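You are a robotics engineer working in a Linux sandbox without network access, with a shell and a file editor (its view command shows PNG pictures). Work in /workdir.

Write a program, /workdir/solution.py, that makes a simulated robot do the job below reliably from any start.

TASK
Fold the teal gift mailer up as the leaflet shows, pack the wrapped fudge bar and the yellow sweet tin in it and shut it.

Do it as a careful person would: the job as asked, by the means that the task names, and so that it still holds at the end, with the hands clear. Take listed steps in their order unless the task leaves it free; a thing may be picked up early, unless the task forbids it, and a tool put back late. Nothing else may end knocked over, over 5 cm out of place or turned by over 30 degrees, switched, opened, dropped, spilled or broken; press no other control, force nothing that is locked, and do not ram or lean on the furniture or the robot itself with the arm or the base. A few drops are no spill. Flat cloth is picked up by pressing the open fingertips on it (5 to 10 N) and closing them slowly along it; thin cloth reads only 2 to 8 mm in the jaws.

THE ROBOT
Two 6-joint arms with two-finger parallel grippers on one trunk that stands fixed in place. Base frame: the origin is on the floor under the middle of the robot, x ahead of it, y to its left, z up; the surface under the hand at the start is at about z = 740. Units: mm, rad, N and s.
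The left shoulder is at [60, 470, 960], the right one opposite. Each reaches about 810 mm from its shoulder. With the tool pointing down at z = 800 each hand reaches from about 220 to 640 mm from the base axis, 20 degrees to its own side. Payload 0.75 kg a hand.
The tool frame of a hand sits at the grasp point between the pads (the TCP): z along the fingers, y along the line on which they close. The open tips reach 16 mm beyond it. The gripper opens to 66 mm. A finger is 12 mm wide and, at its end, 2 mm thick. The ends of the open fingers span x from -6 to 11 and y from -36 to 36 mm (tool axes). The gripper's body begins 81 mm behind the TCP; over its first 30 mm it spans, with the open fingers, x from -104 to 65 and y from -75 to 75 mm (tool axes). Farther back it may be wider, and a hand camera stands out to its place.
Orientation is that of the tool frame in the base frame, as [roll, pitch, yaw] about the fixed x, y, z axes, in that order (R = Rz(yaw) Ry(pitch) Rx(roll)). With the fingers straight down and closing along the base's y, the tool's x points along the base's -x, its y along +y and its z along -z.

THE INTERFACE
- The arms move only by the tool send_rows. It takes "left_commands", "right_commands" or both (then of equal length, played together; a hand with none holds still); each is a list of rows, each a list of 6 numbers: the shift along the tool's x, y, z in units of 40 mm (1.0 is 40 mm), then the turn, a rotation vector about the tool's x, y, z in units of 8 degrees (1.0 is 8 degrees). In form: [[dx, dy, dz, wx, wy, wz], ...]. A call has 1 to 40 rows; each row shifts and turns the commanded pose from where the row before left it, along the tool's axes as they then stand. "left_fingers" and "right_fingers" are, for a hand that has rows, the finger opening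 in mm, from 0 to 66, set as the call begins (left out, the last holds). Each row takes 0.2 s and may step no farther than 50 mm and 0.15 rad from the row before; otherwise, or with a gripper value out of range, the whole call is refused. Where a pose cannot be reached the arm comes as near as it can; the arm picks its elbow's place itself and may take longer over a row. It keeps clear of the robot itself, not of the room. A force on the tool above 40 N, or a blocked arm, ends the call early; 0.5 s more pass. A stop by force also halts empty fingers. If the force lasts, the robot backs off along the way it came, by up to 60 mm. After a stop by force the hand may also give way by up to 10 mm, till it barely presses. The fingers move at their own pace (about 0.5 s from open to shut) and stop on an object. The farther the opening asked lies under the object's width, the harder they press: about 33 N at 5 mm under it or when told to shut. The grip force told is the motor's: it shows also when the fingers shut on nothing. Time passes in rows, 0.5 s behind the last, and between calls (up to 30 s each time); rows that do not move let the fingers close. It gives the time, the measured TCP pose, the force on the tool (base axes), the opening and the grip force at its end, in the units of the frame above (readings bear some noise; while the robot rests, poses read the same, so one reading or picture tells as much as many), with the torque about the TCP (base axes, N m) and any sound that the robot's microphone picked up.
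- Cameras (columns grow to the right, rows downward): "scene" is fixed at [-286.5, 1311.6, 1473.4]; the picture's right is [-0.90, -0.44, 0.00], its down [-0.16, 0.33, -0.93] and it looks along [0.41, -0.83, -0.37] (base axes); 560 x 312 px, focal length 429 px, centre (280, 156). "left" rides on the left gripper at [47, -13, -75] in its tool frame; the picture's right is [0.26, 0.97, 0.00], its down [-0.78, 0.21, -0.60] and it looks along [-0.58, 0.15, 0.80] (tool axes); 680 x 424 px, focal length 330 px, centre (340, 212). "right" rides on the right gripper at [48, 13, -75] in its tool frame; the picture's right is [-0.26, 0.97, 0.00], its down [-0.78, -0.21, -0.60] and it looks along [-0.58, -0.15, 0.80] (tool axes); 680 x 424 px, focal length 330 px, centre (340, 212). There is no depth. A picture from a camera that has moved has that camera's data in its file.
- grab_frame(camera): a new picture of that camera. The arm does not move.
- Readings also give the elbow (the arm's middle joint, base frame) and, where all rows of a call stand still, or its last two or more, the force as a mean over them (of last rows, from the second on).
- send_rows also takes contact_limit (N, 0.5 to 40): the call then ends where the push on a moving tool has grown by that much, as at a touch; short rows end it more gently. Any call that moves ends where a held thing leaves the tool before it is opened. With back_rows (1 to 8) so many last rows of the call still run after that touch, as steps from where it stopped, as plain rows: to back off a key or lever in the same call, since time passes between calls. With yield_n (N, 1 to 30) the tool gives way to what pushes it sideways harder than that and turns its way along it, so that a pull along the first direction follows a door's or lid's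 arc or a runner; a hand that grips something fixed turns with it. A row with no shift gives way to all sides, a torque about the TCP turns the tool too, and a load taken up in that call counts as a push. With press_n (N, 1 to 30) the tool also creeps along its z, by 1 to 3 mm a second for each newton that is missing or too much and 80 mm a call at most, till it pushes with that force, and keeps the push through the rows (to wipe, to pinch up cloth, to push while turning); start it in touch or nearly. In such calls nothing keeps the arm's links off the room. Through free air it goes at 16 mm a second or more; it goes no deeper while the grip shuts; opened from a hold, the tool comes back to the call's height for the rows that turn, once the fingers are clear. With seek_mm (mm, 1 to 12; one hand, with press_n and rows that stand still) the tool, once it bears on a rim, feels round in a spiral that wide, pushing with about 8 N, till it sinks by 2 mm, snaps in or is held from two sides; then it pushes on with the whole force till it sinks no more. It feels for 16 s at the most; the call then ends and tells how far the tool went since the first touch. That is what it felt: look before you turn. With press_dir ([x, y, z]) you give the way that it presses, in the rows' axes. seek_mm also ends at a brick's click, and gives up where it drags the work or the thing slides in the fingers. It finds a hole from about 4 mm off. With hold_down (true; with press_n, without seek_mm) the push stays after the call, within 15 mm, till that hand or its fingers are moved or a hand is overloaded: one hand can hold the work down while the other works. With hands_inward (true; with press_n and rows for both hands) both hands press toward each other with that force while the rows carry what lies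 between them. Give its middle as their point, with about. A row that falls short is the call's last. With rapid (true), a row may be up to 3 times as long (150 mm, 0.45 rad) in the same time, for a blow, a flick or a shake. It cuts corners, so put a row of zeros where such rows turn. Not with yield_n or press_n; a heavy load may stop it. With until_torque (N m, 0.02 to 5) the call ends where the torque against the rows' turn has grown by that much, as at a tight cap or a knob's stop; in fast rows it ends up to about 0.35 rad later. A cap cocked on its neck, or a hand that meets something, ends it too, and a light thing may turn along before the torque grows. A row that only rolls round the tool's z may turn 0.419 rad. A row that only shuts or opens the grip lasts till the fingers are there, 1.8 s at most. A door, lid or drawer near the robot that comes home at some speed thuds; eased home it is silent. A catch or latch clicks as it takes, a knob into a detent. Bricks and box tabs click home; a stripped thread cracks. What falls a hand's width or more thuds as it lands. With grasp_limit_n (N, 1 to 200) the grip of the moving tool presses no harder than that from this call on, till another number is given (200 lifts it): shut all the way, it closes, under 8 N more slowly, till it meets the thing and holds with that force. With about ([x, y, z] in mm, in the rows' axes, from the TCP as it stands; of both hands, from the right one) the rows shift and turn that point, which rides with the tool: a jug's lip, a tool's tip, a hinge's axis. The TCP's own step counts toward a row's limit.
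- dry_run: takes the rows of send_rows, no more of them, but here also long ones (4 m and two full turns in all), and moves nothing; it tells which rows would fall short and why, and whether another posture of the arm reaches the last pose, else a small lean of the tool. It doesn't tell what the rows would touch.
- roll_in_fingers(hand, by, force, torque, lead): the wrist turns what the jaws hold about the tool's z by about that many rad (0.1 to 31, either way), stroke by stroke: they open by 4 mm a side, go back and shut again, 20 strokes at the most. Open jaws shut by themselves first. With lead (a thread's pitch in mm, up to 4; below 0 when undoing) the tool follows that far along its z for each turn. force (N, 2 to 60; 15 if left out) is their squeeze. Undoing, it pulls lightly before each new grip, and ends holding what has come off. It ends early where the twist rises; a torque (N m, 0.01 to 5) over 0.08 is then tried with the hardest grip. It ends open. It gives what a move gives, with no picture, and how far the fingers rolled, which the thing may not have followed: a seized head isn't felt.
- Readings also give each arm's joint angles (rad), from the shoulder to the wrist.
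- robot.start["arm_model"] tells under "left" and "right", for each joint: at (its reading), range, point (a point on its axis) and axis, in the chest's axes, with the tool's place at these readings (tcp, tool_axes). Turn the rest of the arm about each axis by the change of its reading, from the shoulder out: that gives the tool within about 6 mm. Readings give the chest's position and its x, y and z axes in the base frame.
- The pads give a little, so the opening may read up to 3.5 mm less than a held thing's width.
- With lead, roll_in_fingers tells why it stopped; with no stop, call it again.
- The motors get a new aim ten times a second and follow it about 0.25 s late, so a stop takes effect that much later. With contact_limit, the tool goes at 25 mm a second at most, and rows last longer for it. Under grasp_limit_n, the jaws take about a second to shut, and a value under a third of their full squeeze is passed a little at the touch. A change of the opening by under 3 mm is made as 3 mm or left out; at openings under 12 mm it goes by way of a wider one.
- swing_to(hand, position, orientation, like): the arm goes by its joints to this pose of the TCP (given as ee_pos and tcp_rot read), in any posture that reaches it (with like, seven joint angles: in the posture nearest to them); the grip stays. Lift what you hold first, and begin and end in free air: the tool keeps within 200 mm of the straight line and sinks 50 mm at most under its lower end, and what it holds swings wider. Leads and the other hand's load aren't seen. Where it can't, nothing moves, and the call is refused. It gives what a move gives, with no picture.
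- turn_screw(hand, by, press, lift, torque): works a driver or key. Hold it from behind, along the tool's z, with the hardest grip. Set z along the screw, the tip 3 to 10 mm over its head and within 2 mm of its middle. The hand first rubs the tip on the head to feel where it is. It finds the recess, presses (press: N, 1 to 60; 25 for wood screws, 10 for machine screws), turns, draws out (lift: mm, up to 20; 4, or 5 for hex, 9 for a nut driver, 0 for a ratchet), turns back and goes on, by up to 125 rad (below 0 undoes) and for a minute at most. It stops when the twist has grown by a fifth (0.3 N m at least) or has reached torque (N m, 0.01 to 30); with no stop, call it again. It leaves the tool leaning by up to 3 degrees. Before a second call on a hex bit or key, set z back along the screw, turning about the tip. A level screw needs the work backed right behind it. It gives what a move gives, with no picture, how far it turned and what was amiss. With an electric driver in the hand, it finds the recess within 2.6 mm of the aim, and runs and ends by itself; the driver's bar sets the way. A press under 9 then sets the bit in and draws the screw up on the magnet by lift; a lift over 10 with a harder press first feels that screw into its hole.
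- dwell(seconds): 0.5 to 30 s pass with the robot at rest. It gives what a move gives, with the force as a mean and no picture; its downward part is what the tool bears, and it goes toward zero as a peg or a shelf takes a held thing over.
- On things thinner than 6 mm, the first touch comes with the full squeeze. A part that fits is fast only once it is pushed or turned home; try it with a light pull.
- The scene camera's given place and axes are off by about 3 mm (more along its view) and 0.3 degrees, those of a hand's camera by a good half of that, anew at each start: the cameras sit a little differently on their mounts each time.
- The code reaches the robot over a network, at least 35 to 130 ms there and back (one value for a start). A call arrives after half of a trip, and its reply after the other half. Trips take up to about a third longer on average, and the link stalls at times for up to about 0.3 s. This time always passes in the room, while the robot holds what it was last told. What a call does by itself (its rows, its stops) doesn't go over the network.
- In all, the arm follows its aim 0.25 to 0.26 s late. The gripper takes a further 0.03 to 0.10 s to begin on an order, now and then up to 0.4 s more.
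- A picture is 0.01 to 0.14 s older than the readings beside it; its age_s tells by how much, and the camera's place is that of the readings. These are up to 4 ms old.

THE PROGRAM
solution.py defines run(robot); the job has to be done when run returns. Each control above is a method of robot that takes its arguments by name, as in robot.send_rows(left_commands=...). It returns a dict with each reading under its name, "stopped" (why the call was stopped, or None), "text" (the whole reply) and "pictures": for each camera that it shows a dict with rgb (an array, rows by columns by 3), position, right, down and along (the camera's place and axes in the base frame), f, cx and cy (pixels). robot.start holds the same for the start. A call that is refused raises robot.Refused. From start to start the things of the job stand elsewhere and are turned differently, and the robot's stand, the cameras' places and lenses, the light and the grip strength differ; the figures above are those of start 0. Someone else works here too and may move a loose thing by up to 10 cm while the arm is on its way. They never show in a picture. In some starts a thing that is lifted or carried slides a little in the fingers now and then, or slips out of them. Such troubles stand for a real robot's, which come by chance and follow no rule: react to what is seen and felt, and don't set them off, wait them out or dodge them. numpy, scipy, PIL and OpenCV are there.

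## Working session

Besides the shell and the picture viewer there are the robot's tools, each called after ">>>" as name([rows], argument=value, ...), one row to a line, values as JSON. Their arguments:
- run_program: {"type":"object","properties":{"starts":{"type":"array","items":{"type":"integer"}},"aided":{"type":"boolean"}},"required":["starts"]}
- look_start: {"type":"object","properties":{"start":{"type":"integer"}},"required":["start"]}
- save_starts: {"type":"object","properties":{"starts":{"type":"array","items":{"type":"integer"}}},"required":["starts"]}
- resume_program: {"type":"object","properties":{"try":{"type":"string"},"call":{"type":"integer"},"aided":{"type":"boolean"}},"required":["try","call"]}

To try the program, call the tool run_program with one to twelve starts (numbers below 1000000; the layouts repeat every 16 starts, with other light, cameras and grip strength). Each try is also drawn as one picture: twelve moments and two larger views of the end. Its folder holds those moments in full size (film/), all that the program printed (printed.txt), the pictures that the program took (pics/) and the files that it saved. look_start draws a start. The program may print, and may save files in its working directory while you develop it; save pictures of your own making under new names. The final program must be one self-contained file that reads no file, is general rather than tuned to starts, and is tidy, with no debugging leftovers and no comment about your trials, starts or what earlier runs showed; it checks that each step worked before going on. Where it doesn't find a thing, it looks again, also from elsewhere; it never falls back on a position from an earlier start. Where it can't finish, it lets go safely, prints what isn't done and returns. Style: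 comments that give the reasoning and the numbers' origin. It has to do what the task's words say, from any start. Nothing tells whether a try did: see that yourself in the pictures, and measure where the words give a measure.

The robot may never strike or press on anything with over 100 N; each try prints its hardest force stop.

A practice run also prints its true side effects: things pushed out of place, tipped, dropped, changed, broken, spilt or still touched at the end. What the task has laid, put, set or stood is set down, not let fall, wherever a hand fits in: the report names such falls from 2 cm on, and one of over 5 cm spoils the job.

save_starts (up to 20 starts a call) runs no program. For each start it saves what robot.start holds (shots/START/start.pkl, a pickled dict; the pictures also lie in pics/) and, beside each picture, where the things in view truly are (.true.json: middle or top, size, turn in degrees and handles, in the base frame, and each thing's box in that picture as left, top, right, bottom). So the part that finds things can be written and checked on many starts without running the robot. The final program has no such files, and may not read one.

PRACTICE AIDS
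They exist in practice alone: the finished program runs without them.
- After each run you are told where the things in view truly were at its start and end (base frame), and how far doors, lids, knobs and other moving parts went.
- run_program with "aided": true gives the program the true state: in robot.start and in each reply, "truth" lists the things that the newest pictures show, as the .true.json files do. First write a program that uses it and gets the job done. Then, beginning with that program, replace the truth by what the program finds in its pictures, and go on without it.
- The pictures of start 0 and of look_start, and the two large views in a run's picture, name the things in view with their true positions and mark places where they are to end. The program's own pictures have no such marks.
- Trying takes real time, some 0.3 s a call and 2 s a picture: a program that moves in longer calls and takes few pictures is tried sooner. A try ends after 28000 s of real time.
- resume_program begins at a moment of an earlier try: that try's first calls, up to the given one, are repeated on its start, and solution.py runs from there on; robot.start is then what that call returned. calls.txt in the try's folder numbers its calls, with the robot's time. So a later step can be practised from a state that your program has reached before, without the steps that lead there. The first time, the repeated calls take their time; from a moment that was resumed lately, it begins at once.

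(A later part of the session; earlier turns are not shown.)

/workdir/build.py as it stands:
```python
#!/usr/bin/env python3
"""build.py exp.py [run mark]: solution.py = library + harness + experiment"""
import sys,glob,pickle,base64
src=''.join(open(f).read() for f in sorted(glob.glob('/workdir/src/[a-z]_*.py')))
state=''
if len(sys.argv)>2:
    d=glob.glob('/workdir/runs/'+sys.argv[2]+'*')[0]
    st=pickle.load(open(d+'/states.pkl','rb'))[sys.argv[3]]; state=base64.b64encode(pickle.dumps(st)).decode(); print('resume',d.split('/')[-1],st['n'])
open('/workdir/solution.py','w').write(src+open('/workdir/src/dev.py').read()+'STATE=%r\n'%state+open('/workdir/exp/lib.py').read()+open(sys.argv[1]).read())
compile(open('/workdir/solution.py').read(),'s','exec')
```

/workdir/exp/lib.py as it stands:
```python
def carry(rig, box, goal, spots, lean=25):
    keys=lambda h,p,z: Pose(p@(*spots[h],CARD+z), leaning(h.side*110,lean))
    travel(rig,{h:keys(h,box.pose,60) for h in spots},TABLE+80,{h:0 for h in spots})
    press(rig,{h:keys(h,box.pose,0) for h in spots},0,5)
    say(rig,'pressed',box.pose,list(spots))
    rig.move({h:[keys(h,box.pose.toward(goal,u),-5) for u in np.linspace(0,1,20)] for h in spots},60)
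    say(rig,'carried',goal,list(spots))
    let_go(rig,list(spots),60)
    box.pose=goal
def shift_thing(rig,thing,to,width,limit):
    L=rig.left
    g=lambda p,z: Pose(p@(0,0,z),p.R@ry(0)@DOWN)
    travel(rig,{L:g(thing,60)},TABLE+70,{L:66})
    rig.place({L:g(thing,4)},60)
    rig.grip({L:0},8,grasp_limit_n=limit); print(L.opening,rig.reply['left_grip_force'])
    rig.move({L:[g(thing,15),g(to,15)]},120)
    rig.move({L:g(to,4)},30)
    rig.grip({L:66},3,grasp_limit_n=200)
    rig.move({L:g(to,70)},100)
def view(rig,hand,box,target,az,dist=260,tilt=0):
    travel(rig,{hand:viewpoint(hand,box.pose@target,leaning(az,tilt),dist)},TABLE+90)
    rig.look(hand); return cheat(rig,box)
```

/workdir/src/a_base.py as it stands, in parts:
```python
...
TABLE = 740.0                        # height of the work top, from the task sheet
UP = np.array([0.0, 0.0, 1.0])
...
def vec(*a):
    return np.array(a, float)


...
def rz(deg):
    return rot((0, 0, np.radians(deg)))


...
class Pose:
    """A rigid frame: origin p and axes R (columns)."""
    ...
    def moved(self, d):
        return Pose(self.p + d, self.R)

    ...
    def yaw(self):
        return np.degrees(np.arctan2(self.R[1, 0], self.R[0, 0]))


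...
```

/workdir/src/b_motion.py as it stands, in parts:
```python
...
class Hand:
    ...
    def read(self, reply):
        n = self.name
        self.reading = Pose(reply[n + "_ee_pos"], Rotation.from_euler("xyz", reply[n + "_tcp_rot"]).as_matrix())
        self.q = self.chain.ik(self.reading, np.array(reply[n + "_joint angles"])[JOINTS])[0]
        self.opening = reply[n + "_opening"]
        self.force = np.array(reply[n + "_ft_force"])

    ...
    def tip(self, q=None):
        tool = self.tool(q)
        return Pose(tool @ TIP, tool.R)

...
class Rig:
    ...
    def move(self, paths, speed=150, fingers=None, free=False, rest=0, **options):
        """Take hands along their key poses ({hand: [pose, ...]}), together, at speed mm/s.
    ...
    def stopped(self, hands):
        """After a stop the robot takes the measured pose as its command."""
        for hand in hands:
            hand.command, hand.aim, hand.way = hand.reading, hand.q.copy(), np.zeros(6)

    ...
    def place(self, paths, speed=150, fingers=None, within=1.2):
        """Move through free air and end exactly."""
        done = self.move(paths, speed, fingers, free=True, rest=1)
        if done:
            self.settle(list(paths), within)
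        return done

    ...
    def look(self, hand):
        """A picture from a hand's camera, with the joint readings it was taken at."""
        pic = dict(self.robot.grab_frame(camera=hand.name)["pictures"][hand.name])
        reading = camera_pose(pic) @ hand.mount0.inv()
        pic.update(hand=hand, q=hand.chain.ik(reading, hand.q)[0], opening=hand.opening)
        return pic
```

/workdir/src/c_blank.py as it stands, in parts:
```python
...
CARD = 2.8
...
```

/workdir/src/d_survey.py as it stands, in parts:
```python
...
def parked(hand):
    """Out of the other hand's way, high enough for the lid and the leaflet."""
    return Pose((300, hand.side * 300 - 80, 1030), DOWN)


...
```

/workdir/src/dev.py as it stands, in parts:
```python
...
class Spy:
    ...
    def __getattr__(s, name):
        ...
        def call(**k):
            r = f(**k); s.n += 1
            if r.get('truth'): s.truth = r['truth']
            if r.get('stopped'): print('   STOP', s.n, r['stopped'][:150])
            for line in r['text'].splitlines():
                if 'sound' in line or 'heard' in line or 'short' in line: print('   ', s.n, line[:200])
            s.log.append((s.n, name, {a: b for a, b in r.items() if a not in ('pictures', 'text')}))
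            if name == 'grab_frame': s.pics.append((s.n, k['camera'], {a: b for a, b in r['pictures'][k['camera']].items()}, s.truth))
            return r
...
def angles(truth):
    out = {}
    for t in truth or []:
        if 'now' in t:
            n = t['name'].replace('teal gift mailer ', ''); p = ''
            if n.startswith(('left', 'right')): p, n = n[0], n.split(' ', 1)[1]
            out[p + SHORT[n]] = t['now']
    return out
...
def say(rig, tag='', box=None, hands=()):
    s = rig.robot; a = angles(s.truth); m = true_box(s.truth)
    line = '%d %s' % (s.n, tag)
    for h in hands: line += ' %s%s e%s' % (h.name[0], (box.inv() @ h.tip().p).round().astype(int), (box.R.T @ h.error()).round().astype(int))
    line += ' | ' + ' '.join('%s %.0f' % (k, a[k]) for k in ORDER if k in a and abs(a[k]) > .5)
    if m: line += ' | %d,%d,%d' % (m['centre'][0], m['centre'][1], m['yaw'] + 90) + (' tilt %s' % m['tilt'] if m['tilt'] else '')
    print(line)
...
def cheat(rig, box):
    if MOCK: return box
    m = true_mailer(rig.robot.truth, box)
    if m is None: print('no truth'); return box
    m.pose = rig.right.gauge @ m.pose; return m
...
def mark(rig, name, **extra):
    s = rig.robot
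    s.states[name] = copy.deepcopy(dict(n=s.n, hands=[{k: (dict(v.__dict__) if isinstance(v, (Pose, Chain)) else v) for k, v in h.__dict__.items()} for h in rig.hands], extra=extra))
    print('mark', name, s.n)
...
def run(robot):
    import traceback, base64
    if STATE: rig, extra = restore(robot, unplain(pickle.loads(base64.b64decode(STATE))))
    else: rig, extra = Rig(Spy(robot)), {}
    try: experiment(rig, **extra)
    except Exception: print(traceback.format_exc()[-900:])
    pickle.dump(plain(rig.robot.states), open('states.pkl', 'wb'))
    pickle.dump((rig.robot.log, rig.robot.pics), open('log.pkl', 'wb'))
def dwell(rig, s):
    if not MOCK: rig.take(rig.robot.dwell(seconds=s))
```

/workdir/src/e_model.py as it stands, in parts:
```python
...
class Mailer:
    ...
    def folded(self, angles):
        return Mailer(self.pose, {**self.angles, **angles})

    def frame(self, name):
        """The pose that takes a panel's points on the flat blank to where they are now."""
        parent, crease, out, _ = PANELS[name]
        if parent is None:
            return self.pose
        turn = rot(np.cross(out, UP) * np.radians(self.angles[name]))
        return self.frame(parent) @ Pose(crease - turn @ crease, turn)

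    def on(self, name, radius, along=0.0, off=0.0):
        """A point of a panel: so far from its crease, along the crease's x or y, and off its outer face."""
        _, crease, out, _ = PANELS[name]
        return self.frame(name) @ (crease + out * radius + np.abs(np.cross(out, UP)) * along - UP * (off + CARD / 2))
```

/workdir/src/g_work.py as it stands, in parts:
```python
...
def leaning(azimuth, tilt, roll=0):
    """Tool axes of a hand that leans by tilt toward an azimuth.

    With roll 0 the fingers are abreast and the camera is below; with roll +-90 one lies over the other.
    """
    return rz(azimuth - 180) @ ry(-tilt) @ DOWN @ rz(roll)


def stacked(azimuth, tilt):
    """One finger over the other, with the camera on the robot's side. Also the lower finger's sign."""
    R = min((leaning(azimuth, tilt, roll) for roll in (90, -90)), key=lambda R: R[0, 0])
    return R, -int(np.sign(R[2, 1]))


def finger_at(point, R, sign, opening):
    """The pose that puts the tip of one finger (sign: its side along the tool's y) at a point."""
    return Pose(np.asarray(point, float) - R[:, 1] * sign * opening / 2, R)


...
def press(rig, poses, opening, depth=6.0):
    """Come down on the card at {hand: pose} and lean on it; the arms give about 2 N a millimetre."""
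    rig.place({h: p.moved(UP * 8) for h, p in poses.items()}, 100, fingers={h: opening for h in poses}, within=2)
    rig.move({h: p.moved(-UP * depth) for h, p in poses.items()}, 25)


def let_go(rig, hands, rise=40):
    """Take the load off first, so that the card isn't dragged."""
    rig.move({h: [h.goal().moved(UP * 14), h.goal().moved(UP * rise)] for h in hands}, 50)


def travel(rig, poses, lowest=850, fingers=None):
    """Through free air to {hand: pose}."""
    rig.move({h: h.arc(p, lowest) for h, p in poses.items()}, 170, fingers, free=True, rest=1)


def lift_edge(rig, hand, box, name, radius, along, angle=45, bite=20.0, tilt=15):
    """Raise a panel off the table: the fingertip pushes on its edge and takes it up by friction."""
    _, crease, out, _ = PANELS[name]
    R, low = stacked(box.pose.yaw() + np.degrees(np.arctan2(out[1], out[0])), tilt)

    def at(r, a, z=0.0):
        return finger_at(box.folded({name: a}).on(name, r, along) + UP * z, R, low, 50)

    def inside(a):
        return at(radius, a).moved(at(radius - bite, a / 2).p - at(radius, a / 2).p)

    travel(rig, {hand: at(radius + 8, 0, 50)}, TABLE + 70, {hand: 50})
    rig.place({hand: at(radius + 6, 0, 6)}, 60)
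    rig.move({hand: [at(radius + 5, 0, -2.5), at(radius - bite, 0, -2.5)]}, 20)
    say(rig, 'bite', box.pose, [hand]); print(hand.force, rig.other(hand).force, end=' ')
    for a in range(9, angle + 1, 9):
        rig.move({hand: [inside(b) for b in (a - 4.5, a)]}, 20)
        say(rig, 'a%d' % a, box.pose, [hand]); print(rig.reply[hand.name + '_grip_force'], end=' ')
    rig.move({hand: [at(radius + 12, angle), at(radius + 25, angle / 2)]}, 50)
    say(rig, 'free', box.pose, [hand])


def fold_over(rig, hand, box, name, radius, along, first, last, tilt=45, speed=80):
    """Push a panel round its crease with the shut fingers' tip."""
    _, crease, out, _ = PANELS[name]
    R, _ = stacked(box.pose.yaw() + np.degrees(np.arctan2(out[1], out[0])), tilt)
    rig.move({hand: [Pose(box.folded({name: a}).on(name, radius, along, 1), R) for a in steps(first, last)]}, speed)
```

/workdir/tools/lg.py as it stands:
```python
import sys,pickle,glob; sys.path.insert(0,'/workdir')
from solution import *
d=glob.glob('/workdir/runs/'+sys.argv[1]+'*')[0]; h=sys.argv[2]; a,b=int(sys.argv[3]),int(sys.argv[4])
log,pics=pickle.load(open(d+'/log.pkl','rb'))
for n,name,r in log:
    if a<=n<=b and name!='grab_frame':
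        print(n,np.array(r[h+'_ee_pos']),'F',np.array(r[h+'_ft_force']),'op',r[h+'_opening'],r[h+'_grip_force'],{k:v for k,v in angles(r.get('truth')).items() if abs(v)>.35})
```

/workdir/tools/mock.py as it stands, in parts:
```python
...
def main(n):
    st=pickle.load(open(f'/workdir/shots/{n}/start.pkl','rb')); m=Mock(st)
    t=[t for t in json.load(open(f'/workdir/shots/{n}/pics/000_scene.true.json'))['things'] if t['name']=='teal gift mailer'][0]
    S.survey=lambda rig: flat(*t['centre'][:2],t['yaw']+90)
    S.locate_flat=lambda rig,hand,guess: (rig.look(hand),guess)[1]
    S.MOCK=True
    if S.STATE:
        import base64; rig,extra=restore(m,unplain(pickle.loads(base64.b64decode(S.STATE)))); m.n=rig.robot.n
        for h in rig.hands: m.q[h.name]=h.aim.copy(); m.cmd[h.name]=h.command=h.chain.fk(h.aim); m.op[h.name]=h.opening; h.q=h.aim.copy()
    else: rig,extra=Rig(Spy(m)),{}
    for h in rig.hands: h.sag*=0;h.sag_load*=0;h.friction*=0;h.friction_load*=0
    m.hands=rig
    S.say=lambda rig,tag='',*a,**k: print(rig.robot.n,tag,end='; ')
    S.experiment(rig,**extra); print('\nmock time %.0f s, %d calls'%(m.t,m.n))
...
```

>>> resume_program(try="016_start13", call=85, aided=true)

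```text
start 13: the program ran to its end; ended at 234 s after 38 calls; force stops 1, the hardest at 40 N; side effects: none; picture: runs/020_start13/film.png
truly, at the start (base frame, mm): teal gift mailer middle [327.0, -157.0, 741.0], turned -77.0 degrees; wrapped fudge bar middle [303.0, 149.0, 749.0], turned 3.0 degrees; teal gift mailer inside top [331.0, -156.0, 743.0], turned -77.0 degrees; yellow sweet tin middle [497.0, 104.0, 749.0], turned 19.0 degrees; teal gift mailer left inner wall middle [285.0, 24.0, 741.0], turned to 0.0 degrees (shut 90.0, open 0.0); teal gift mailer left wall top middle [293.0, -8.0, 741.0], turned to 0.0 degrees (shut 90.0, open 0.0); teal gift mailer left back ear middle [383.0, -33.0, 741.0], turned to 0.0 degrees (shut 90.0, open 0.0); teal gift mailer left outer wall middle [300.0, -41.0, 741.0], turned to -0.0 degrees (shut 90.0, open 0.0); teal gift mailer right outer wall middle [354.0, -273.0, 741.0], turned to -0.0 degrees (shut 90.0, open 0.0); teal gift mailer right wall top middle [361.0, -306.0, 741.0], turned to 0.0 degrees (shut 90.0, open 0.0); teal gift mailer right back ear middle [432.0, -244.0, 741.0], turned to 0.0 degrees (shut 90.0, open 0.0); teal gift mailer right inner wall middle [369.0, -338.0, 741.0], turned to 0.0 degrees (shut 90.0, open 0.0); teal gift mailer left lid wing middle [467.0, -23.0, 741.0], turned to 0.0 degrees (shut 90.0, open 0.0); teal gift mailer right front ear middle [271.0, -281.0, 741.0], turned to -0.0 degrees (shut 90.0, open 0.0); teal gift mailer back wall middle [409.0, -138.0, 741.0], turned to -0.0 degrees (shut 90.0, open 0.0); teal gift mailer left front ear middle [222.0, -70.0, 741.0], turned to -0.0 degrees (shut 90.0, open 0.0)
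truly, at the end (base frame, mm): teal gift mailer middle [415.0, -8.0, 742.0], turned -5.0 degrees; wrapped fudge bar middle [261.0, 305.0, 749.0], turned -1.0 degrees; teal gift mailer inside top [415.0, -4.0, 743.0], turned -5.0 degrees; yellow sweet tin middle [546.0, 313.0, 749.0], turned 0.0 degrees; teal gift mailer front wall middle [407.0, -92.0, 745.0], turned to 6.6 degrees (shut 90.0, open 0.0); teal gift mailer back wall middle [423.0, 75.0, 742.0], turned to -0.0 degrees (shut 90.0, open 0.0); teal gift mailer left outer wall middle [296.0, 3.0, 742.0], turned to 0.0 degrees (shut 90.0, open 0.0); teal gift mailer left front ear middle [299.0, -80.0, 745.0], turned to 0.2 degrees (shut 90.0, open 0.0); teal gift mailer right outer wall middle [533.0, -20.0, 742.0], turned to 0.0 degrees (shut 90.0, open 0.0); teal gift mailer right front ear middle [515.0, -101.0, 745.0], turned to 0.2 degrees (shut 90.0, open 0.0); teal gift mailer left back ear middle [315.0, 84.0, 742.0], turned to 0.3 degrees (shut 90.0, open 0.0); teal gift mailer right back ear middle [531.0, 64.0, 742.0], turned to 0.4 degrees (shut 90.0, open 0.0); teal gift mailer left wall top middle [263.0, 6.0, 742.0], turned to 0.1 degrees (shut 90.0, open 0.0); teal gift mailer right wall top middle [567.0, -23.0, 742.0], turned to 0.1 degrees (shut 90.0, open 0.0); teal gift mailer lid middle [431.0, 157.0, 742.0], turned to 0.0 degrees (shut 90.0, open 0.0); teal gift mailer left inner wall middle [230.0, 9.0, 742.0], turned to -0.1 degrees (shut 90.0, open 0.0)
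truly, parts that move: teal gift mailer left inner wall turns from 90 (shut) to 0 (open) degrees: 0 at the start, -0.1 to 0 on the way, -0.1 at the end; teal gift mailer left wall top turns from 90 (shut) to 0 (open) degrees: 0 at the start, 0 to 0.4 on the way, 0.1 at the end; teal gift mailer left back ear turns from 90 (shut) to 0 (open) degrees: 0 at the start, -0.1 to 0.3 on the way, 0.3 at the end; teal gift mailer left outer wall turns from 90 (shut) to 0 (open) degrees: -0 at the start, -0.1 to 0.1 on the way, 0 at the end; teal gift mailer right outer wall turns from 90 (shut) to 0 (open) degrees: -0 at the start, -0 to 0.7 on the way, 0 at the end; teal gift mailer right wall top turns from 90 (shut) to 0 (open) degrees: 0 at the start, 0 to 0.1 on the way, 0.1 at the end; teal gift mailer right back ear turns from 90 (shut) to 0 (open) degrees: 0 at the start, 0 to 0.4 on the way, 0.4 at the end; teal gift mailer right inner wall turns from 90 (shut) to 0 (open) degrees: 0 at the start, 0 to 0 on the way, 0 at the end
91 held l[14 -2  6] e[-6 -6 15] |  | 397,-42,88
[-6.7  7.3 13.4]
mark held 91
97 bite r[-85  13  12] e[-15  -9   4] |  | 403,-36,88
[-12.3 -20.6  18.7] [-3.   5.6 12. ] 98 a9 r[-85  13  13] e[-16  -9  -5] | FW 1 | 403,-36,88
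3.0 99 a18 r[-84  13  19] e[-17  -9  -7] | FW 7 | 403,-36,88
3.8 100 a27 r[-83  13  24] e[-19  -9  -9] | FW 12 | 403,-36,88
4.3 101 a36 r[-60  24  39] e[ 0  2 -1] |  | 403,-36,88
0.2 102 a45 r[-57  22  45] e[-2  0 -1] |  | 403,-36,88
0.1 103 free r[-111   21   44] e[ 0 -1  1] |  | 403,-36,88
107 bite r[-90   8  18] e[-17 -14   4] |  | 407,-32,88
[-12.6 -22.   20.8] [-1.4  5.2 10.6] 108 a9 r[-90   8  19] e[-17 -14  -5] | FW 1 | 407,-32,88
2.9 109 a18 r[-89  10  25] e[-18 -12  -6] | FW 5 | 407,-32,88
3.2 110 a27 r[-88   9  30] e[-20 -13  -9] | FW 10 | 407,-32,88
4.2 111 a36 r[-87   9  34] e[-23 -13 -11] | FW 14 | 407,-32,88
4.5 112 a45 r[-58  24  50] e[-1  2 -1] | FW 2 rO 1 | 408,-29,88
0.0 113 free r[-114   22   50] e[0 0 1] | FW 2 rO 1 | 408,-29,88
   STOP 116 stopped in row 10 (right hand): the force on the tool passed its limit at 40 N (the readings are from after the stop); the commanded pose is now the m
116 bite r[-89  18  12] e[0 0 0] | FW 5 rO 1 | 408,-29,88
[-0.2  1.1  2.3] [-2.3  3.2  3.2] 117 a9 r[-66  20  13] e[-5 -2 -5] | FW 8 | 413,-9,84
0.7 118 a18 r[-66  20  18] e[-6 -2 -7] | FW 12 | 413,-9,84
1.7 119 a27 r[-65  20  23] e[-8 -2 -9] | FW 16 BW 1 | 413,-9,84 tilt 1
1.7 120 a36 r[-63  20  27] e[-11  -2 -10] | FW 19 BW 1 | 413,-9,84 tilt 1
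2.3 121 a45 r[-60  17  33] e[-13  -5 -10] | FW 24 BW 1 | 414,-8,85 tilt 1
2.7 122 free r[-109   21   45] e[ 1 -1  2] | FW 7 | 415,-8,85
mark lifted 123
```

```bash
cd /workdir && python3 tools/lg.py 020 right 95 122
```

```text
95 [ 371.  -144.3  767.9] F [ 5.2  4.  -5.1] op 50.1 0.1 {'lT': 0.4}
96 [ 369.2 -143.5  767.9] F [ 5.8  3.4 -4.8] op 50.1 0.2 {'lT': 0.4}
97 [ 379.7 -131.6  762.9] F [-12.3 -20.6  18.7] op 51.1 3.5 {'rO': 0.4}
98 [ 379.7 -131.6  764.1] F [ 1.3 -7.3 -6.6] op 51.1 3.0 {'FW': 1.3}
99 [ 379.8 -131.1  769.7] F [ 2.  -8.  -7.6] op 51.1 3.8 {'FW': 6.9}
100 [ 380.3 -130.4  774.8] F [ 2.  -8.1 -8.1] op 51.3 4.3 {'FW': 11.9}
101 [ 370.5 -107.6  789.1] F [-0.5 -0.9 -5.4] op 50.1 0.2 {}
102 [ 372.4 -104.5  795.4] F [ 0.2 -0.3 -5.8] op 50.1 0.1 {}
103 [ 370.9 -157.5  795. ] F [0.1 0.4 2.2] op 50.1 0.0 {}
104 [ 375.8 -144.3  815.7] F [-0.1  0.3  3.9] op 50.1 0.0 {}
105 [ 373.1 -140.1  773.5] F [-4.1 -3.2  3.7] op 50.1 0.0 {}
106 [ 374.4 -139.8  773.2] F [-3.3 -1.6  3.8] op 50.1 0.1 {}
107 [ 388.6 -130.2  768.6] F [-12.6 -22.   20.8] op 50.4 0.9 {}
108 [ 388.  -129.3  769.5] F [ 6.7 -5.5 -7.4] op 50.8 2.9 {'FW': 0.9}
109 [ 387.  -128.6  775.5] F [ 0.8 -8.9 -7.3] op 51.1 3.2 {'FW': 5.3}
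110 [ 387.2 -128.   780.3] F [  0.8 -10.7  -7.3] op 51.3 4.2 {'FW': 10.0}
111 [ 387.4 -127.   784.2] F [ -0.8 -12.8  -7.3] op 51.5 4.5 {'FW': 14.2}
112 [373.7 -99.5 799.9] F [-1.   0.8 -5.2] op 50.1 0.0 {'FW': 2.4, 'rO': 0.7, 'rBE': 0.4}
113 [ 374.4 -153.7  800.6] F [0.  1.1 4. ] op 50.1 0.1 {'FW': 2.4, 'rO': 0.7, 'rBE': 0.4}
114 [ 381.1 -135.5  811.5] F [-5.4 -5.5  2.3] op 50.1 0.1 {'FW': 2.4, 'rO': 0.7, 'rBE': 0.4}
115 [ 380.3 -131.8  767.2] F [-4.4 -5.1  3.8] op 50.1 0.1 {'FW': 2.4, 'rO': 0.7, 'rBE': 0.4}
116 [ 385.9 -123.4  762.9] F [-0.2  1.1  2.3] op 50.4 0.5 {'FW': 4.8, 'rO': 0.6, 'rBE': 0.4}
117 [ 384.4 -101.1  763.9] F [ 1.6 -1.7 -7.1] op 50.4 0.7 {'FW': 8.3, 'rBE': 0.4}
118 [ 384.3 -100.4  768.4] F [-0.3 -3.5 -7.5] op 50.6 1.7 {'FW': 11.7, 'BW': 0.4, 'rBE': 0.4}
119 [384.8 -99.6 773.3] F [ 0.  -3.8 -8.8] op 50.6 1.7 {'FW': 15.8, 'BW': 0.7, 'rBE': 0.4}
120 [385.6 -98.4 777.5] F [-0.7 -5.6 -8.2] op 50.8 2.3 {'FW': 19.1, 'BW': 0.9, 'rBE': 0.4}
121 [388.3 -95.5 783.1] F [-0.9 -7.5 -8.4] op 51.1 2.7 {'FW': 24.3, 'BW': 1.1, 'rBE': 0.4}
122 [ 381.8 -143.7  795.7] F [ 2.3  2.1 -0.4] op 50.1 0.1 {'FW': 6.6, 'rBE': 0.4}
```

View /workdir/runs/020_start13/film.png

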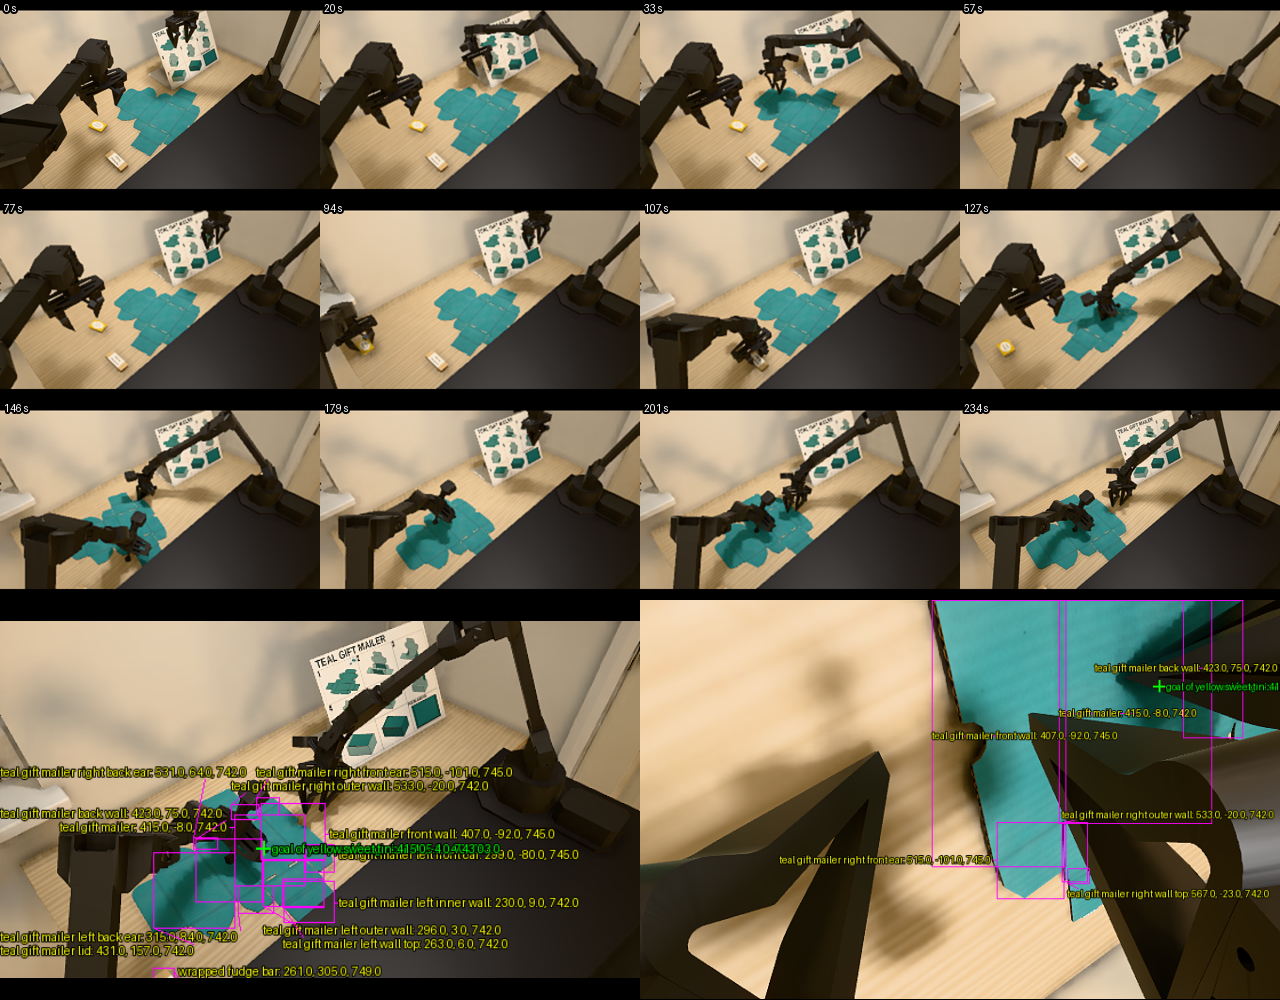

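```bash
cd /workdir && cat > exp/e11.py <<'E'
def experiment(rig,box):
    L,R=rig.hands
    rig.stopped([L])
    let_go(rig,[L])
    box=cheat(rig,box)
    hold=Pose(box.pose@(20,0,CARD),leaning(box.pose.yaw(),40))
    press(rig,{L:hold},0,10); say(rig,'held',box.pose,[L]); print(L.force)
    box=cheat(rig,box)
    Rh,_=stacked(box.pose.yaw()+180,50)
    P=lambda x,y,z: Pose(box.pose@(x,y,z),Rh)
    rig.move({R:P(-135,20,30)},100,fingers={R:0})
    rig.place({R:P(-125,20,3)},60)
    rig.move({R:P(-106,20,3)},30); say(rig,'under',box.pose,[R])
    mark(rig,'under',box=box)
    last=10
    for a in (30,50,70,90,110,130,145,155):
        fold_over(rig,R,box,'front',48,20,last,a,tilt=50,speed=40); last=a; say(rig,str(a),box.pose,[R]); print(R.force,L.force,end=' ')
    mark(rig,'over',box=box)
    dwell(rig,20); say(rig,'dwelt',box.pose,[R]); print(R.force,L.force,end=' ')
    fold_over(rig,R,box,'front',48,20,155,50,tilt=50); say(rig,'back',box.pose,[R])
    dwell(rig,10); say(rig,'dwelt',box.pose,[R])
    mark(rig,'front',box=box)
E
./build.py exp/e11.py 020 lifted && python3 tools/mock.py 13 | grep '!!'
```

```text
resume 020_start13 123
   !! call 130 {'right rail table': 8}
   !! call 131 {'right rail table': 8}
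```

>>> resume_program(try="020_start13", call=123, aided=true)

```text
start 13: the program ran to its end; ended at 287 s after 17 calls; force stops 1, the hardest at 40 N; side effects: giftbox is still touched; picture: runs/021_start13/film.png
truly, at the start (base frame, mm): teal gift mailer middle [327.0, -157.0, 741.0], turned -77.0 degrees; wrapped fudge bar middle [303.0, 149.0, 749.0], turned 3.0 degrees; teal gift mailer inside top [331.0, -156.0, 743.0], turned -77.0 degrees; yellow sweet tin middle [497.0, 104.0, 749.0], turned 19.0 degrees; teal gift mailer left inner wall middle [285.0, 24.0, 741.0], turned to 0.0 degrees (shut 90.0, open 0.0); teal gift mailer left wall top middle [293.0, -8.0, 741.0], turned to 0.0 degrees (shut 90.0, open 0.0); teal gift mailer left back ear middle [383.0, -33.0, 741.0], turned to 0.0 degrees (shut 90.0, open 0.0); teal gift mailer left outer wall middle [300.0, -41.0, 741.0], turned to -0.0 degrees (shut 90.0, open 0.0); teal gift mailer right outer wall middle [354.0, -273.0, 741.0], turned to -0.0 degrees (shut 90.0, open 0.0); teal gift mailer right wall top middle [361.0, -306.0, 741.0], turned to 0.0 degrees (shut 90.0, open 0.0); teal gift mailer right back ear middle [432.0, -244.0, 741.0], turned to 0.0 degrees (shut 90.0, open 0.0); teal gift mailer right inner wall middle [369.0, -338.0, 741.0], turned to 0.0 degrees (shut 90.0, open 0.0); teal gift mailer left lid wing middle [467.0, -23.0, 741.0], turned to 0.0 degrees (shut 90.0, open 0.0); teal gift mailer right front ear middle [271.0, -281.0, 741.0], turned to -0.0 degrees (shut 90.0, open 0.0); teal gift mailer back wall middle [409.0, -138.0, 741.0], turned to -0.0 degrees (shut 90.0, open 0.0); teal gift mailer left front ear middle [222.0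, -70.0, 741.0], turned to -0.0 degrees (shut 90.0, open 0.0)
truly, at the end (base frame, mm): teal gift mailer middle [428.0, -8.0, 741.0], turned -4.0 degrees; wrapped fudge bar middle [261.0, 305.0, 749.0], turned -1.0 degrees; teal gift mailer inside top [428.0, -4.0, 743.0], turned -4.0 degrees; yellow sweet tin middle [546.0, 313.0, 749.0], turned 0.0 degrees; teal gift mailer front wall middle [424.0, -63.0, 772.0], turned to 86.3 degrees (shut 90.0, open 0.0); teal gift mailer back wall middle [434.0, 76.0, 742.0], turned to 0.0 degrees (shut 90.0, open 0.0); teal gift mailer left front ear middle [316.0, -59.0, 770.0], turned to -9.7 degrees (shut 90.0, open 0.0); teal gift mailer left outer wall middle [309.0, 1.0, 742.0], turned to 0.2 degrees (shut 90.0, open 0.0); teal gift mailer left back ear middle [326.0, 83.0, 742.0], turned to 0.4 degrees (shut 90.0, open 0.0); teal gift mailer right outer wall middle [547.0, -17.0, 742.0], turned to 0.1 degrees (shut 90.0, open 0.0); teal gift mailer right back ear middle [542.0, 66.0, 742.0], turned to 0.4 degrees (shut 90.0, open 0.0); teal gift mailer right front ear middle [531.0, -75.0, 770.0], turned to -9.7 degrees (shut 90.0, open 0.0); teal gift mailer lid middle [441.0, 158.0, 742.0], turned to -0.0 degrees (shut 90.0, open 0.0); teal gift mailer left wall top middle [276.0, 4.0, 742.0], turned to 0.1 degrees (shut 90.0, open 0.0); teal gift mailer right wall top middle [580.0, -20.0, 742.0], turned to -0.0 degrees (shut 90.0, open 0.0); teal gift mailer left lid wing middle [342.0, 166.0, 742.0], turned to 0.2 degrees (shut 90.0, open 0.0)
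truly, parts that move: teal gift mailer left inner wall turns from 90 (shut) to 0 (open) degrees: 0 at the start, -0.1 to 0 on the way, -0.1 at the end; teal gift mailer left wall top turns from 90 (shut) to 0 (open) degrees: 0 at the start, 0 to 0.4 on the way, 0.1 at the end; teal gift mailer left back ear turns from 90 (shut) to 0 (open) degrees: 0 at the start, 0 to 0.5 on the way, 0.4 at the end; teal gift mailer left outer wall turns from 90 (shut) to 0 (open) degrees: -0 at the start, -0 to 0.6 on the way, 0.2 at the end; teal gift mailer right outer wall turns from 90 (shut) to 0 (open) degrees: -0 at the start, -0 to 0.7 on the way, 0.1 at the end; teal gift mailer right wall top turns from 90 (shut) to 0 (open) degrees: 0 at the start, 0 to 0.1 on the way, -0 at the end; teal gift mailer right back ear turns from 90 (shut) to 0 (open) degrees: 0 at the start, 0 to 0.4 on the way, 0.4 at the end; teal gift mailer right inner wall turns from 90 (shut) to 0 (open) degrees: 0 at the start, 0 to 0 on the way, 0 at the end
126 held l[15 -4  6] e[-5 -4 13] | FW 7 | 419,-13,85
[-8.4  7.8 15.5]
129 under r[-113   19    1] e[-7 -1 -2] | FW 6 | 420,-14,85
mark under 129
130 30 r[-108   16   15] e[-11  -4  -8] | FW 19 | 423,-12,85
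[-3.2 -8.  -7.1] [-4.7  6.6 12.4] 131 50 r[-99  13  29] e[-13  -7  -8] | FW 34 lO 1 | 425,-9,86
[ -2.2 -10.8  -5.8] [-4.2  6.1 12.3] 132 70 r[-80  12  44] e[-8 -8 -1] | FW 56 lO 1 | 426,-8,86
[-0.3 -7.2 -2.5] [-5.2  6.2 13.7] 133 90 r[-63  12  47] e[-7 -8 -2] | FW 75 lO 1 | 426,-8,86
[-6.1 -9.4  3.1] [-5.3  6.2 13.3] 134 110 r[-47  13  45] e[-7 -7 -3] | FW 95 lO 1 | 426,-9,86
[-5.2 -8.3  3.3] [-5.4  6.4 12.9] 135 130 r[-30  13  39] e[-5 -7  0] | FW 119 lO 1 | 426,-9,86
[-5.2 -9.   6. ] [-4.2  6.  13.3] 136 145 r[-20  13  32] e[-4 -7  1] | FW 136 lFE -1 rFE -1 | 426,-9,86
[ -6.6 -10.3   8.7] [-4.4  6.8 12.5] 137 155 r[-16  12  29] e[-4 -8  5] | FW 142 lFE -13 rFE -13 | 427,-8,86
[ -7.8 -14.1  12.8] [-4.6  5.6 12.1] mark over 137
138 dwelt r[-14  11  27] e[-3 -9  3] | FW 145 lFE -23 rFE -23 | 428,-8,86
[-4.2 -9.3  8.4] [-3.7  5.3 12.5] 139 back r[-86  18  38] e[ 0 -2  2] | FW 86 lFE -10 rFE -10 | 428,-8,86
140 dwelt r[-87  19  36] e[-1 -1 -1] | FW 86 lFE -10 rFE -10 | 428,-8,86
mark front 140
```

```bash
cd /workdir && python3 - <<'E'
s=open('src/g_work.py').read()
a=s.index('def lift_edge'); b=s.index('def fold_over')
s=s[:a]+'''def lift_edge(rig, hand, box, name, point, outward, angles, bite=12.0, tilt=45):
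    """Raise a panel off the table: the fingertip pushes on its edge and takes it up by friction."""
    R, low = stacked(box.pose.yaw() + outward, tilt)
    out = box.pose.R @ rz(outward)[:, 0]

    def at(u, gap, z=0.0):
        edge = box.folded({n: a * u for n, a in angles.items()}).frame(name) @ (*point, 0)
        return finger_at(edge + out * gap + UP * z, R, low, 60)

    travel(rig, {hand: at(0, 8, 50)}, TABLE + 70, {hand: 60})
    rig.place({hand: at(0, 7, 6)}, 60)
    rig.move({hand: [at(0, 6, -1.5), at(0, -bite * 0.7, -1.5)]}, 20)
    say(rig, 'bite', box.pose, [hand]); print(hand.force, end=' ')
    for u in (.25, .5, .75, 1):
        rig.move({hand: [at(v, -bite) for v in (u - .125, u)]}, 20)
        say(rig, 'u%.2f' % u, box.pose, [hand]); print(hand.force, end=' ')
    rig.move({hand: [at(1, 10, -3), at(0.5, 25, 5)]}, 50)
    say(rig, 'free', box.pose, [hand])


'''+s[b:]
open('src/g_work.py','w').write(s)
E
cat > exp/e10.py <<'E'
def experiment(rig,box):
    L,R=rig.hands
    travel(rig,{R:parked(R)})
    hold=Pose(box.pose@(15,55,CARD),leaning(box.pose.yaw(),35))
    travel(rig,{L:hold.moved(UP*60)},TABLE+80)
    press(rig,{L:hold},50,9)
    box=view(rig,R,box,(-60,0,0),-100,260,0); say(rig,'held',box.pose,[L]); print(L.force)
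    mark(rig,'held',box=box)
    lift_edge(rig,R,box,('front ear',1),(-103.1,123),151,{('front ear',1):45,'front':7})
    box=cheat(rig,box)
    mark(rig,'ear',box=box)
    Rh,low=stacked(box.pose.yaw()+180,50)
    P=lambda x,y,z: finger_at(box.pose@(x,y,z),Rh,low,60)
    rig.place({R:P(-118,116,3)},60)
    rig.move({R:[P(-98,116,1.5),P(-98,96,5)]},25); say(rig,'under',box.pose,[R])
    for a in (20,30,45):
        rig.move({R:[finger_at(box.folded({'front':a}).on('front',44,96),Rh,low,60)]},25); say(rig,str(a),box.pose,[R]); print(R.force,end=' ')
    rig.move({R:P(-135,96,20)},50); say(rig,'out',box.pose,[R])
    rig.look(R)
    mark(rig,'lifted',box=box)
E
./build.py exp/e10.py 016 turned && python3 tools/mock.py 13 | grep '!!'
```

```text
resume 016_start13 85
   !! call 92 {'right singular': np.float64(-0.13)}
```

>>> resume_program(try="016_start13", call=85, aided=true)

```text
start 13: the program ran to its end; ended at 219 s after 27 calls; force stops 2, the hardest at 50 N; side effects: giftbox is still touched; picture: runs/022_start13/film.png
truly, at the start (base frame, mm): teal gift mailer middle [327.0, -157.0, 741.0], turned -77.0 degrees; wrapped fudge bar middle [303.0, 149.0, 749.0], turned 3.0 degrees; teal gift mailer inside top [331.0, -156.0, 743.0], turned -77.0 degrees; yellow sweet tin middle [497.0, 104.0, 749.0], turned 19.0 degrees; teal gift mailer left inner wall middle [285.0, 24.0, 741.0], turned to 0.0 degrees (shut 90.0, open 0.0); teal gift mailer left wall top middle [293.0, -8.0, 741.0], turned to 0.0 degrees (shut 90.0, open 0.0); teal gift mailer left back ear middle [383.0, -33.0, 741.0], turned to 0.0 degrees (shut 90.0, open 0.0); teal gift mailer left outer wall middle [300.0, -41.0, 741.0], turned to -0.0 degrees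 (shut 90.0, open 0.0); teal gift mailer right outer wall middle [354.0, -273.0, 741.0], turned to -0.0 degrees (shut 90.0, open 0.0); teal gift mailer right wall top middle [361.0, -306.0, 741.0], turned to 0.0 degrees (shut 90.0, open 0.0); teal gift mailer right back ear middle [432.0, -244.0, 741.0], turned to 0.0 degrees (shut 90.0, open 0.0); teal gift mailer right inner wall middle [369.0, -338.0, 741.0], turned to 0.0 degrees (shut 90.0, open 0.0); teal gift mailer left lid wing middle [467.0, -23.0, 741.0], turned to 0.0 degrees (shut 90.0, open 0.0); teal gift mailer right front ear middle [271.0, -281.0, 741.0], turned to -0.0 degrees (shut 90.0, open 0.0); teal gift mailer back wall middle [409.0, -138.0, 741.0], turned to -0.0 degrees (shut 90.0, open 0.0); teal gift mailer left front ear middle [222.0, -70.0, 741.0], turned to -0.0 degrees (shut 90.0, open 0.0)
truly, at the end (base frame, mm): teal gift mailer middle [404.0, -21.0, 741.0], turned 11.0 degrees; wrapped fudge bar middle [261.0, 305.0, 749.0], turned -1.0 degrees; teal gift mailer inside top [404.0, -17.0, 743.0], turned 11.0 degrees; yellow sweet tin middle [546.0, 313.0, 749.0], turned 0.0 degrees; teal gift mailer left outer wall middle [287.0, -43.0, 742.0], turned to 0.0 degrees (shut 90.0, open 0.0); teal gift mailer left front ear middle [313.0, -122.0, 742.0], turned to 0.4 degrees (shut 90.0, open 0.0); teal gift mailer left back ear middle [283.0, 41.0, 742.0], turned to 0.1 degrees (shut 90.0, open 0.0); teal gift mailer back wall middle [389.0, 62.0, 742.0], turned to 0.0 degrees (shut 90.0, open 0.0); teal gift mailer left wall top middle [254.0, -49.0, 742.0], turned to 0.4 degrees (shut 90.0, open 0.0); teal gift mailer front wall middle [420.0, -103.0, 742.0], turned to 0.0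 degrees (shut 90.0, open 0.0); teal gift mailer left inner wall middle [221.0, -55.0, 742.0], turned to 0.0 degrees (shut 90.0, open 0.0); teal gift mailer left lid wing middle [276.0, 125.0, 742.0], turned to 0.0 degrees (shut 90.0, open 0.0); teal gift mailer lid middle [374.0, 143.0, 742.0], turned to -0.0 degrees (shut 90.0, open 0.0); teal gift mailer right outer wall middle [521.0, 1.0, 741.0], turned to -0.0 degrees (shut 90.0, open 0.0); teal gift mailer right back ear middle [496.0, 81.0, 742.0], turned to 0.2 degrees (shut 90.0, open 0.0); teal gift mailer right front ear middle [526.0, -82.0, 742.0], turned to 0.0 degrees (shut 90.0, open 0.0)
truly, parts that move: teal gift mailer left inner wall turns from 90 (shut) to 0 (open) degrees: 0 at the start, 0 to 0 on the way, 0 at the end; teal gift mailer left wall top turns from 90 (shut) to 0 (open) degrees: 0 at the start, 0 to 0.4 on the way, 0.4 at the end; teal gift mailer left back ear turns from 90 (shut) to 0 (open) degrees: 0 at the start, 0 to 0.1 on the way, 0.1 at the end; teal gift mailer left outer wall turns from 90 (shut) to 0 (open) degrees: -0 at the start, -0 to -0 on the way, 0 at the end; teal gift mailer right outer wall turns from 90 (shut) to 0 (open) degrees: -0 at the start, -0 to -0 on the way, -0 at the end; teal gift mailer right wall top turns from 90 (shut) to 0 (open) degrees: 0 at the start, 0 to 0 on the way, 0 at the end; teal gift mailer right back ear turns from 90 (shut) to 0 (open) degrees: 0 at the start, 0 to 0.2 on the way, 0.2 at the end; teal gift mailer right inner wall turns from 90 (shut) to 0 (open) degrees: 0 at the start, 0 to 0 on the way, 0 at the end
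93 held l[15 55  5] e[-6 -3 12] |  | 397,-42,88
[-4.5  6.7 12. ]
mark held 93
   STOP 99 stopped in row 6 (right hand): the force on the tool passed its limit at 50 N (the readings are from after the stop); the commanded pose is now the me
99 bite r[-89 116  24] e[0 0 0] |  | 397,-43,88
[0.1 1.  1.2]    STOP 100 stopped in row 5 (right hand): the force on the tool passed its limit at 46 N (the readings are from after the stop); the commanded pose is now the me
100 u0.25 r[-88 115  23] e[0 0 0] |  | 397,-43,88
[2.2 0.5 0.2] 101 u0.50 r[-74 108  36] e[ 0  3 -3] |  | 397,-43,88
[-1.9 -0.3 -7.1] 102 u0.75 r[-73 102  44] e[-1  1 -3] |  | 397,-43,88
[ 0.8  0.1 -4.9] 103 u1.00 r[-72  99  53] e[-1  3 -2] |  | 397,-43,88
[-0.8  0.2 -7. ] 104 free r[-105  123   43] e[ 1  0 -1] |  | 397,-43,88
mark ear 104
107 under r[-81  97  25] e[-3  1 -3] |  | 408,-19,100
108 20 r[-75  95  38] e[ 1 -1 -1] |  | 405,-20,101
[-0.8 -1.6 -6. ] 109 30 r[-72  95  44] e[ 1 -1 -1] |  | 405,-20,101
[-0.2 -1.7 -6.2] 110 45 r[-65  95  54] e[ 1 -1  0] |  | 404,-20,101
[-0.4 -1.4 -6.5] 111 out r[-114   94   44] e[ 2 -2  1] |  | 404,-21,101
mark lifted 112
```

```bash
cd /workdir && ls runs/021_start13 && sed -n '124,130p' runs/021_start13/calls.txt | cut -c1-400
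```

```text
calls.txt
film
film.png
log.pkl
pics
printed.txt
solution.py
states.pkl
124 235.0 s send_rows
125 236.4 s send_rows
126 237.8 s send_rows
127 241.3 s send_rows
128 242.7 s send_rows
129 244.2 s send_rows
130 245.4 s send_rows
```

```bash
cd /workdir && python3 - <<'E'
s=open('src/dev.py').read()
s=s.replace("s.log.append((s.n, name, {a: b for a, b in r.items() if a not in ('pictures', 'text')}))",
"s.log.append((s.n, name, dict({a: b for a, b in r.items() if a not in ('pictures', 'text')}, cmd={h.name: (h.command.p, h.command.R, h.aim.copy(), h.way.copy(), h.sag.copy()) for h in s.rig.hands})))")
s=s.replace("    try: experiment(rig, **extra)","    rig.robot.rig = rig\n    try: experiment(rig, **extra)")
open('src/dev.py','w').write(s)
s=open('tools/mock.py').read()
s=s.replace("    m.hands=rig\n","    m.hands=rig; rig.robot.rig=rig\n")
open('tools/mock.py','w').write(s)
E
cat > exp/e12.py <<'E'
def experiment(rig,box):
    L,R=rig.hands
    travel(rig,{R:parked(R),L:parked(L)})
    for xy,az,tilt,roll in (((400,-230),-90,35,0),((280,-230),-120,30,90),((480,-200),-30,20,0)):
        p=Pose((*xy,TABLE),leaning(az,tilt,roll))
        travel(rig,{R:p.moved(UP*40)},TABLE+60,{R:0})
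        rig.place({R:p.moved(UP*6)},60)
        for d in ((0,0,0),(0,0,-3),(0,0,-6),(0,0,-9),(4,0,-9),(-4,0,-9),(0,0,-9),(0,4,-9),(0,-4,-9),(0,0,-9),(0,0,-6),(0,0,-3),(0,0,0),(0,0,3),(0,0,6)):
            rig.move({R:p.moved(vec(*d))},25,rest=1); print(d,(R.tip().p-p.p),R.force)
        rig.move({R:p.moved(UP*60)},100)
E
./build.py exp/e12.py 016 turned && python3 tools/mock.py 13 | grep '!!'
```

```text
resume 016_start13 85
```

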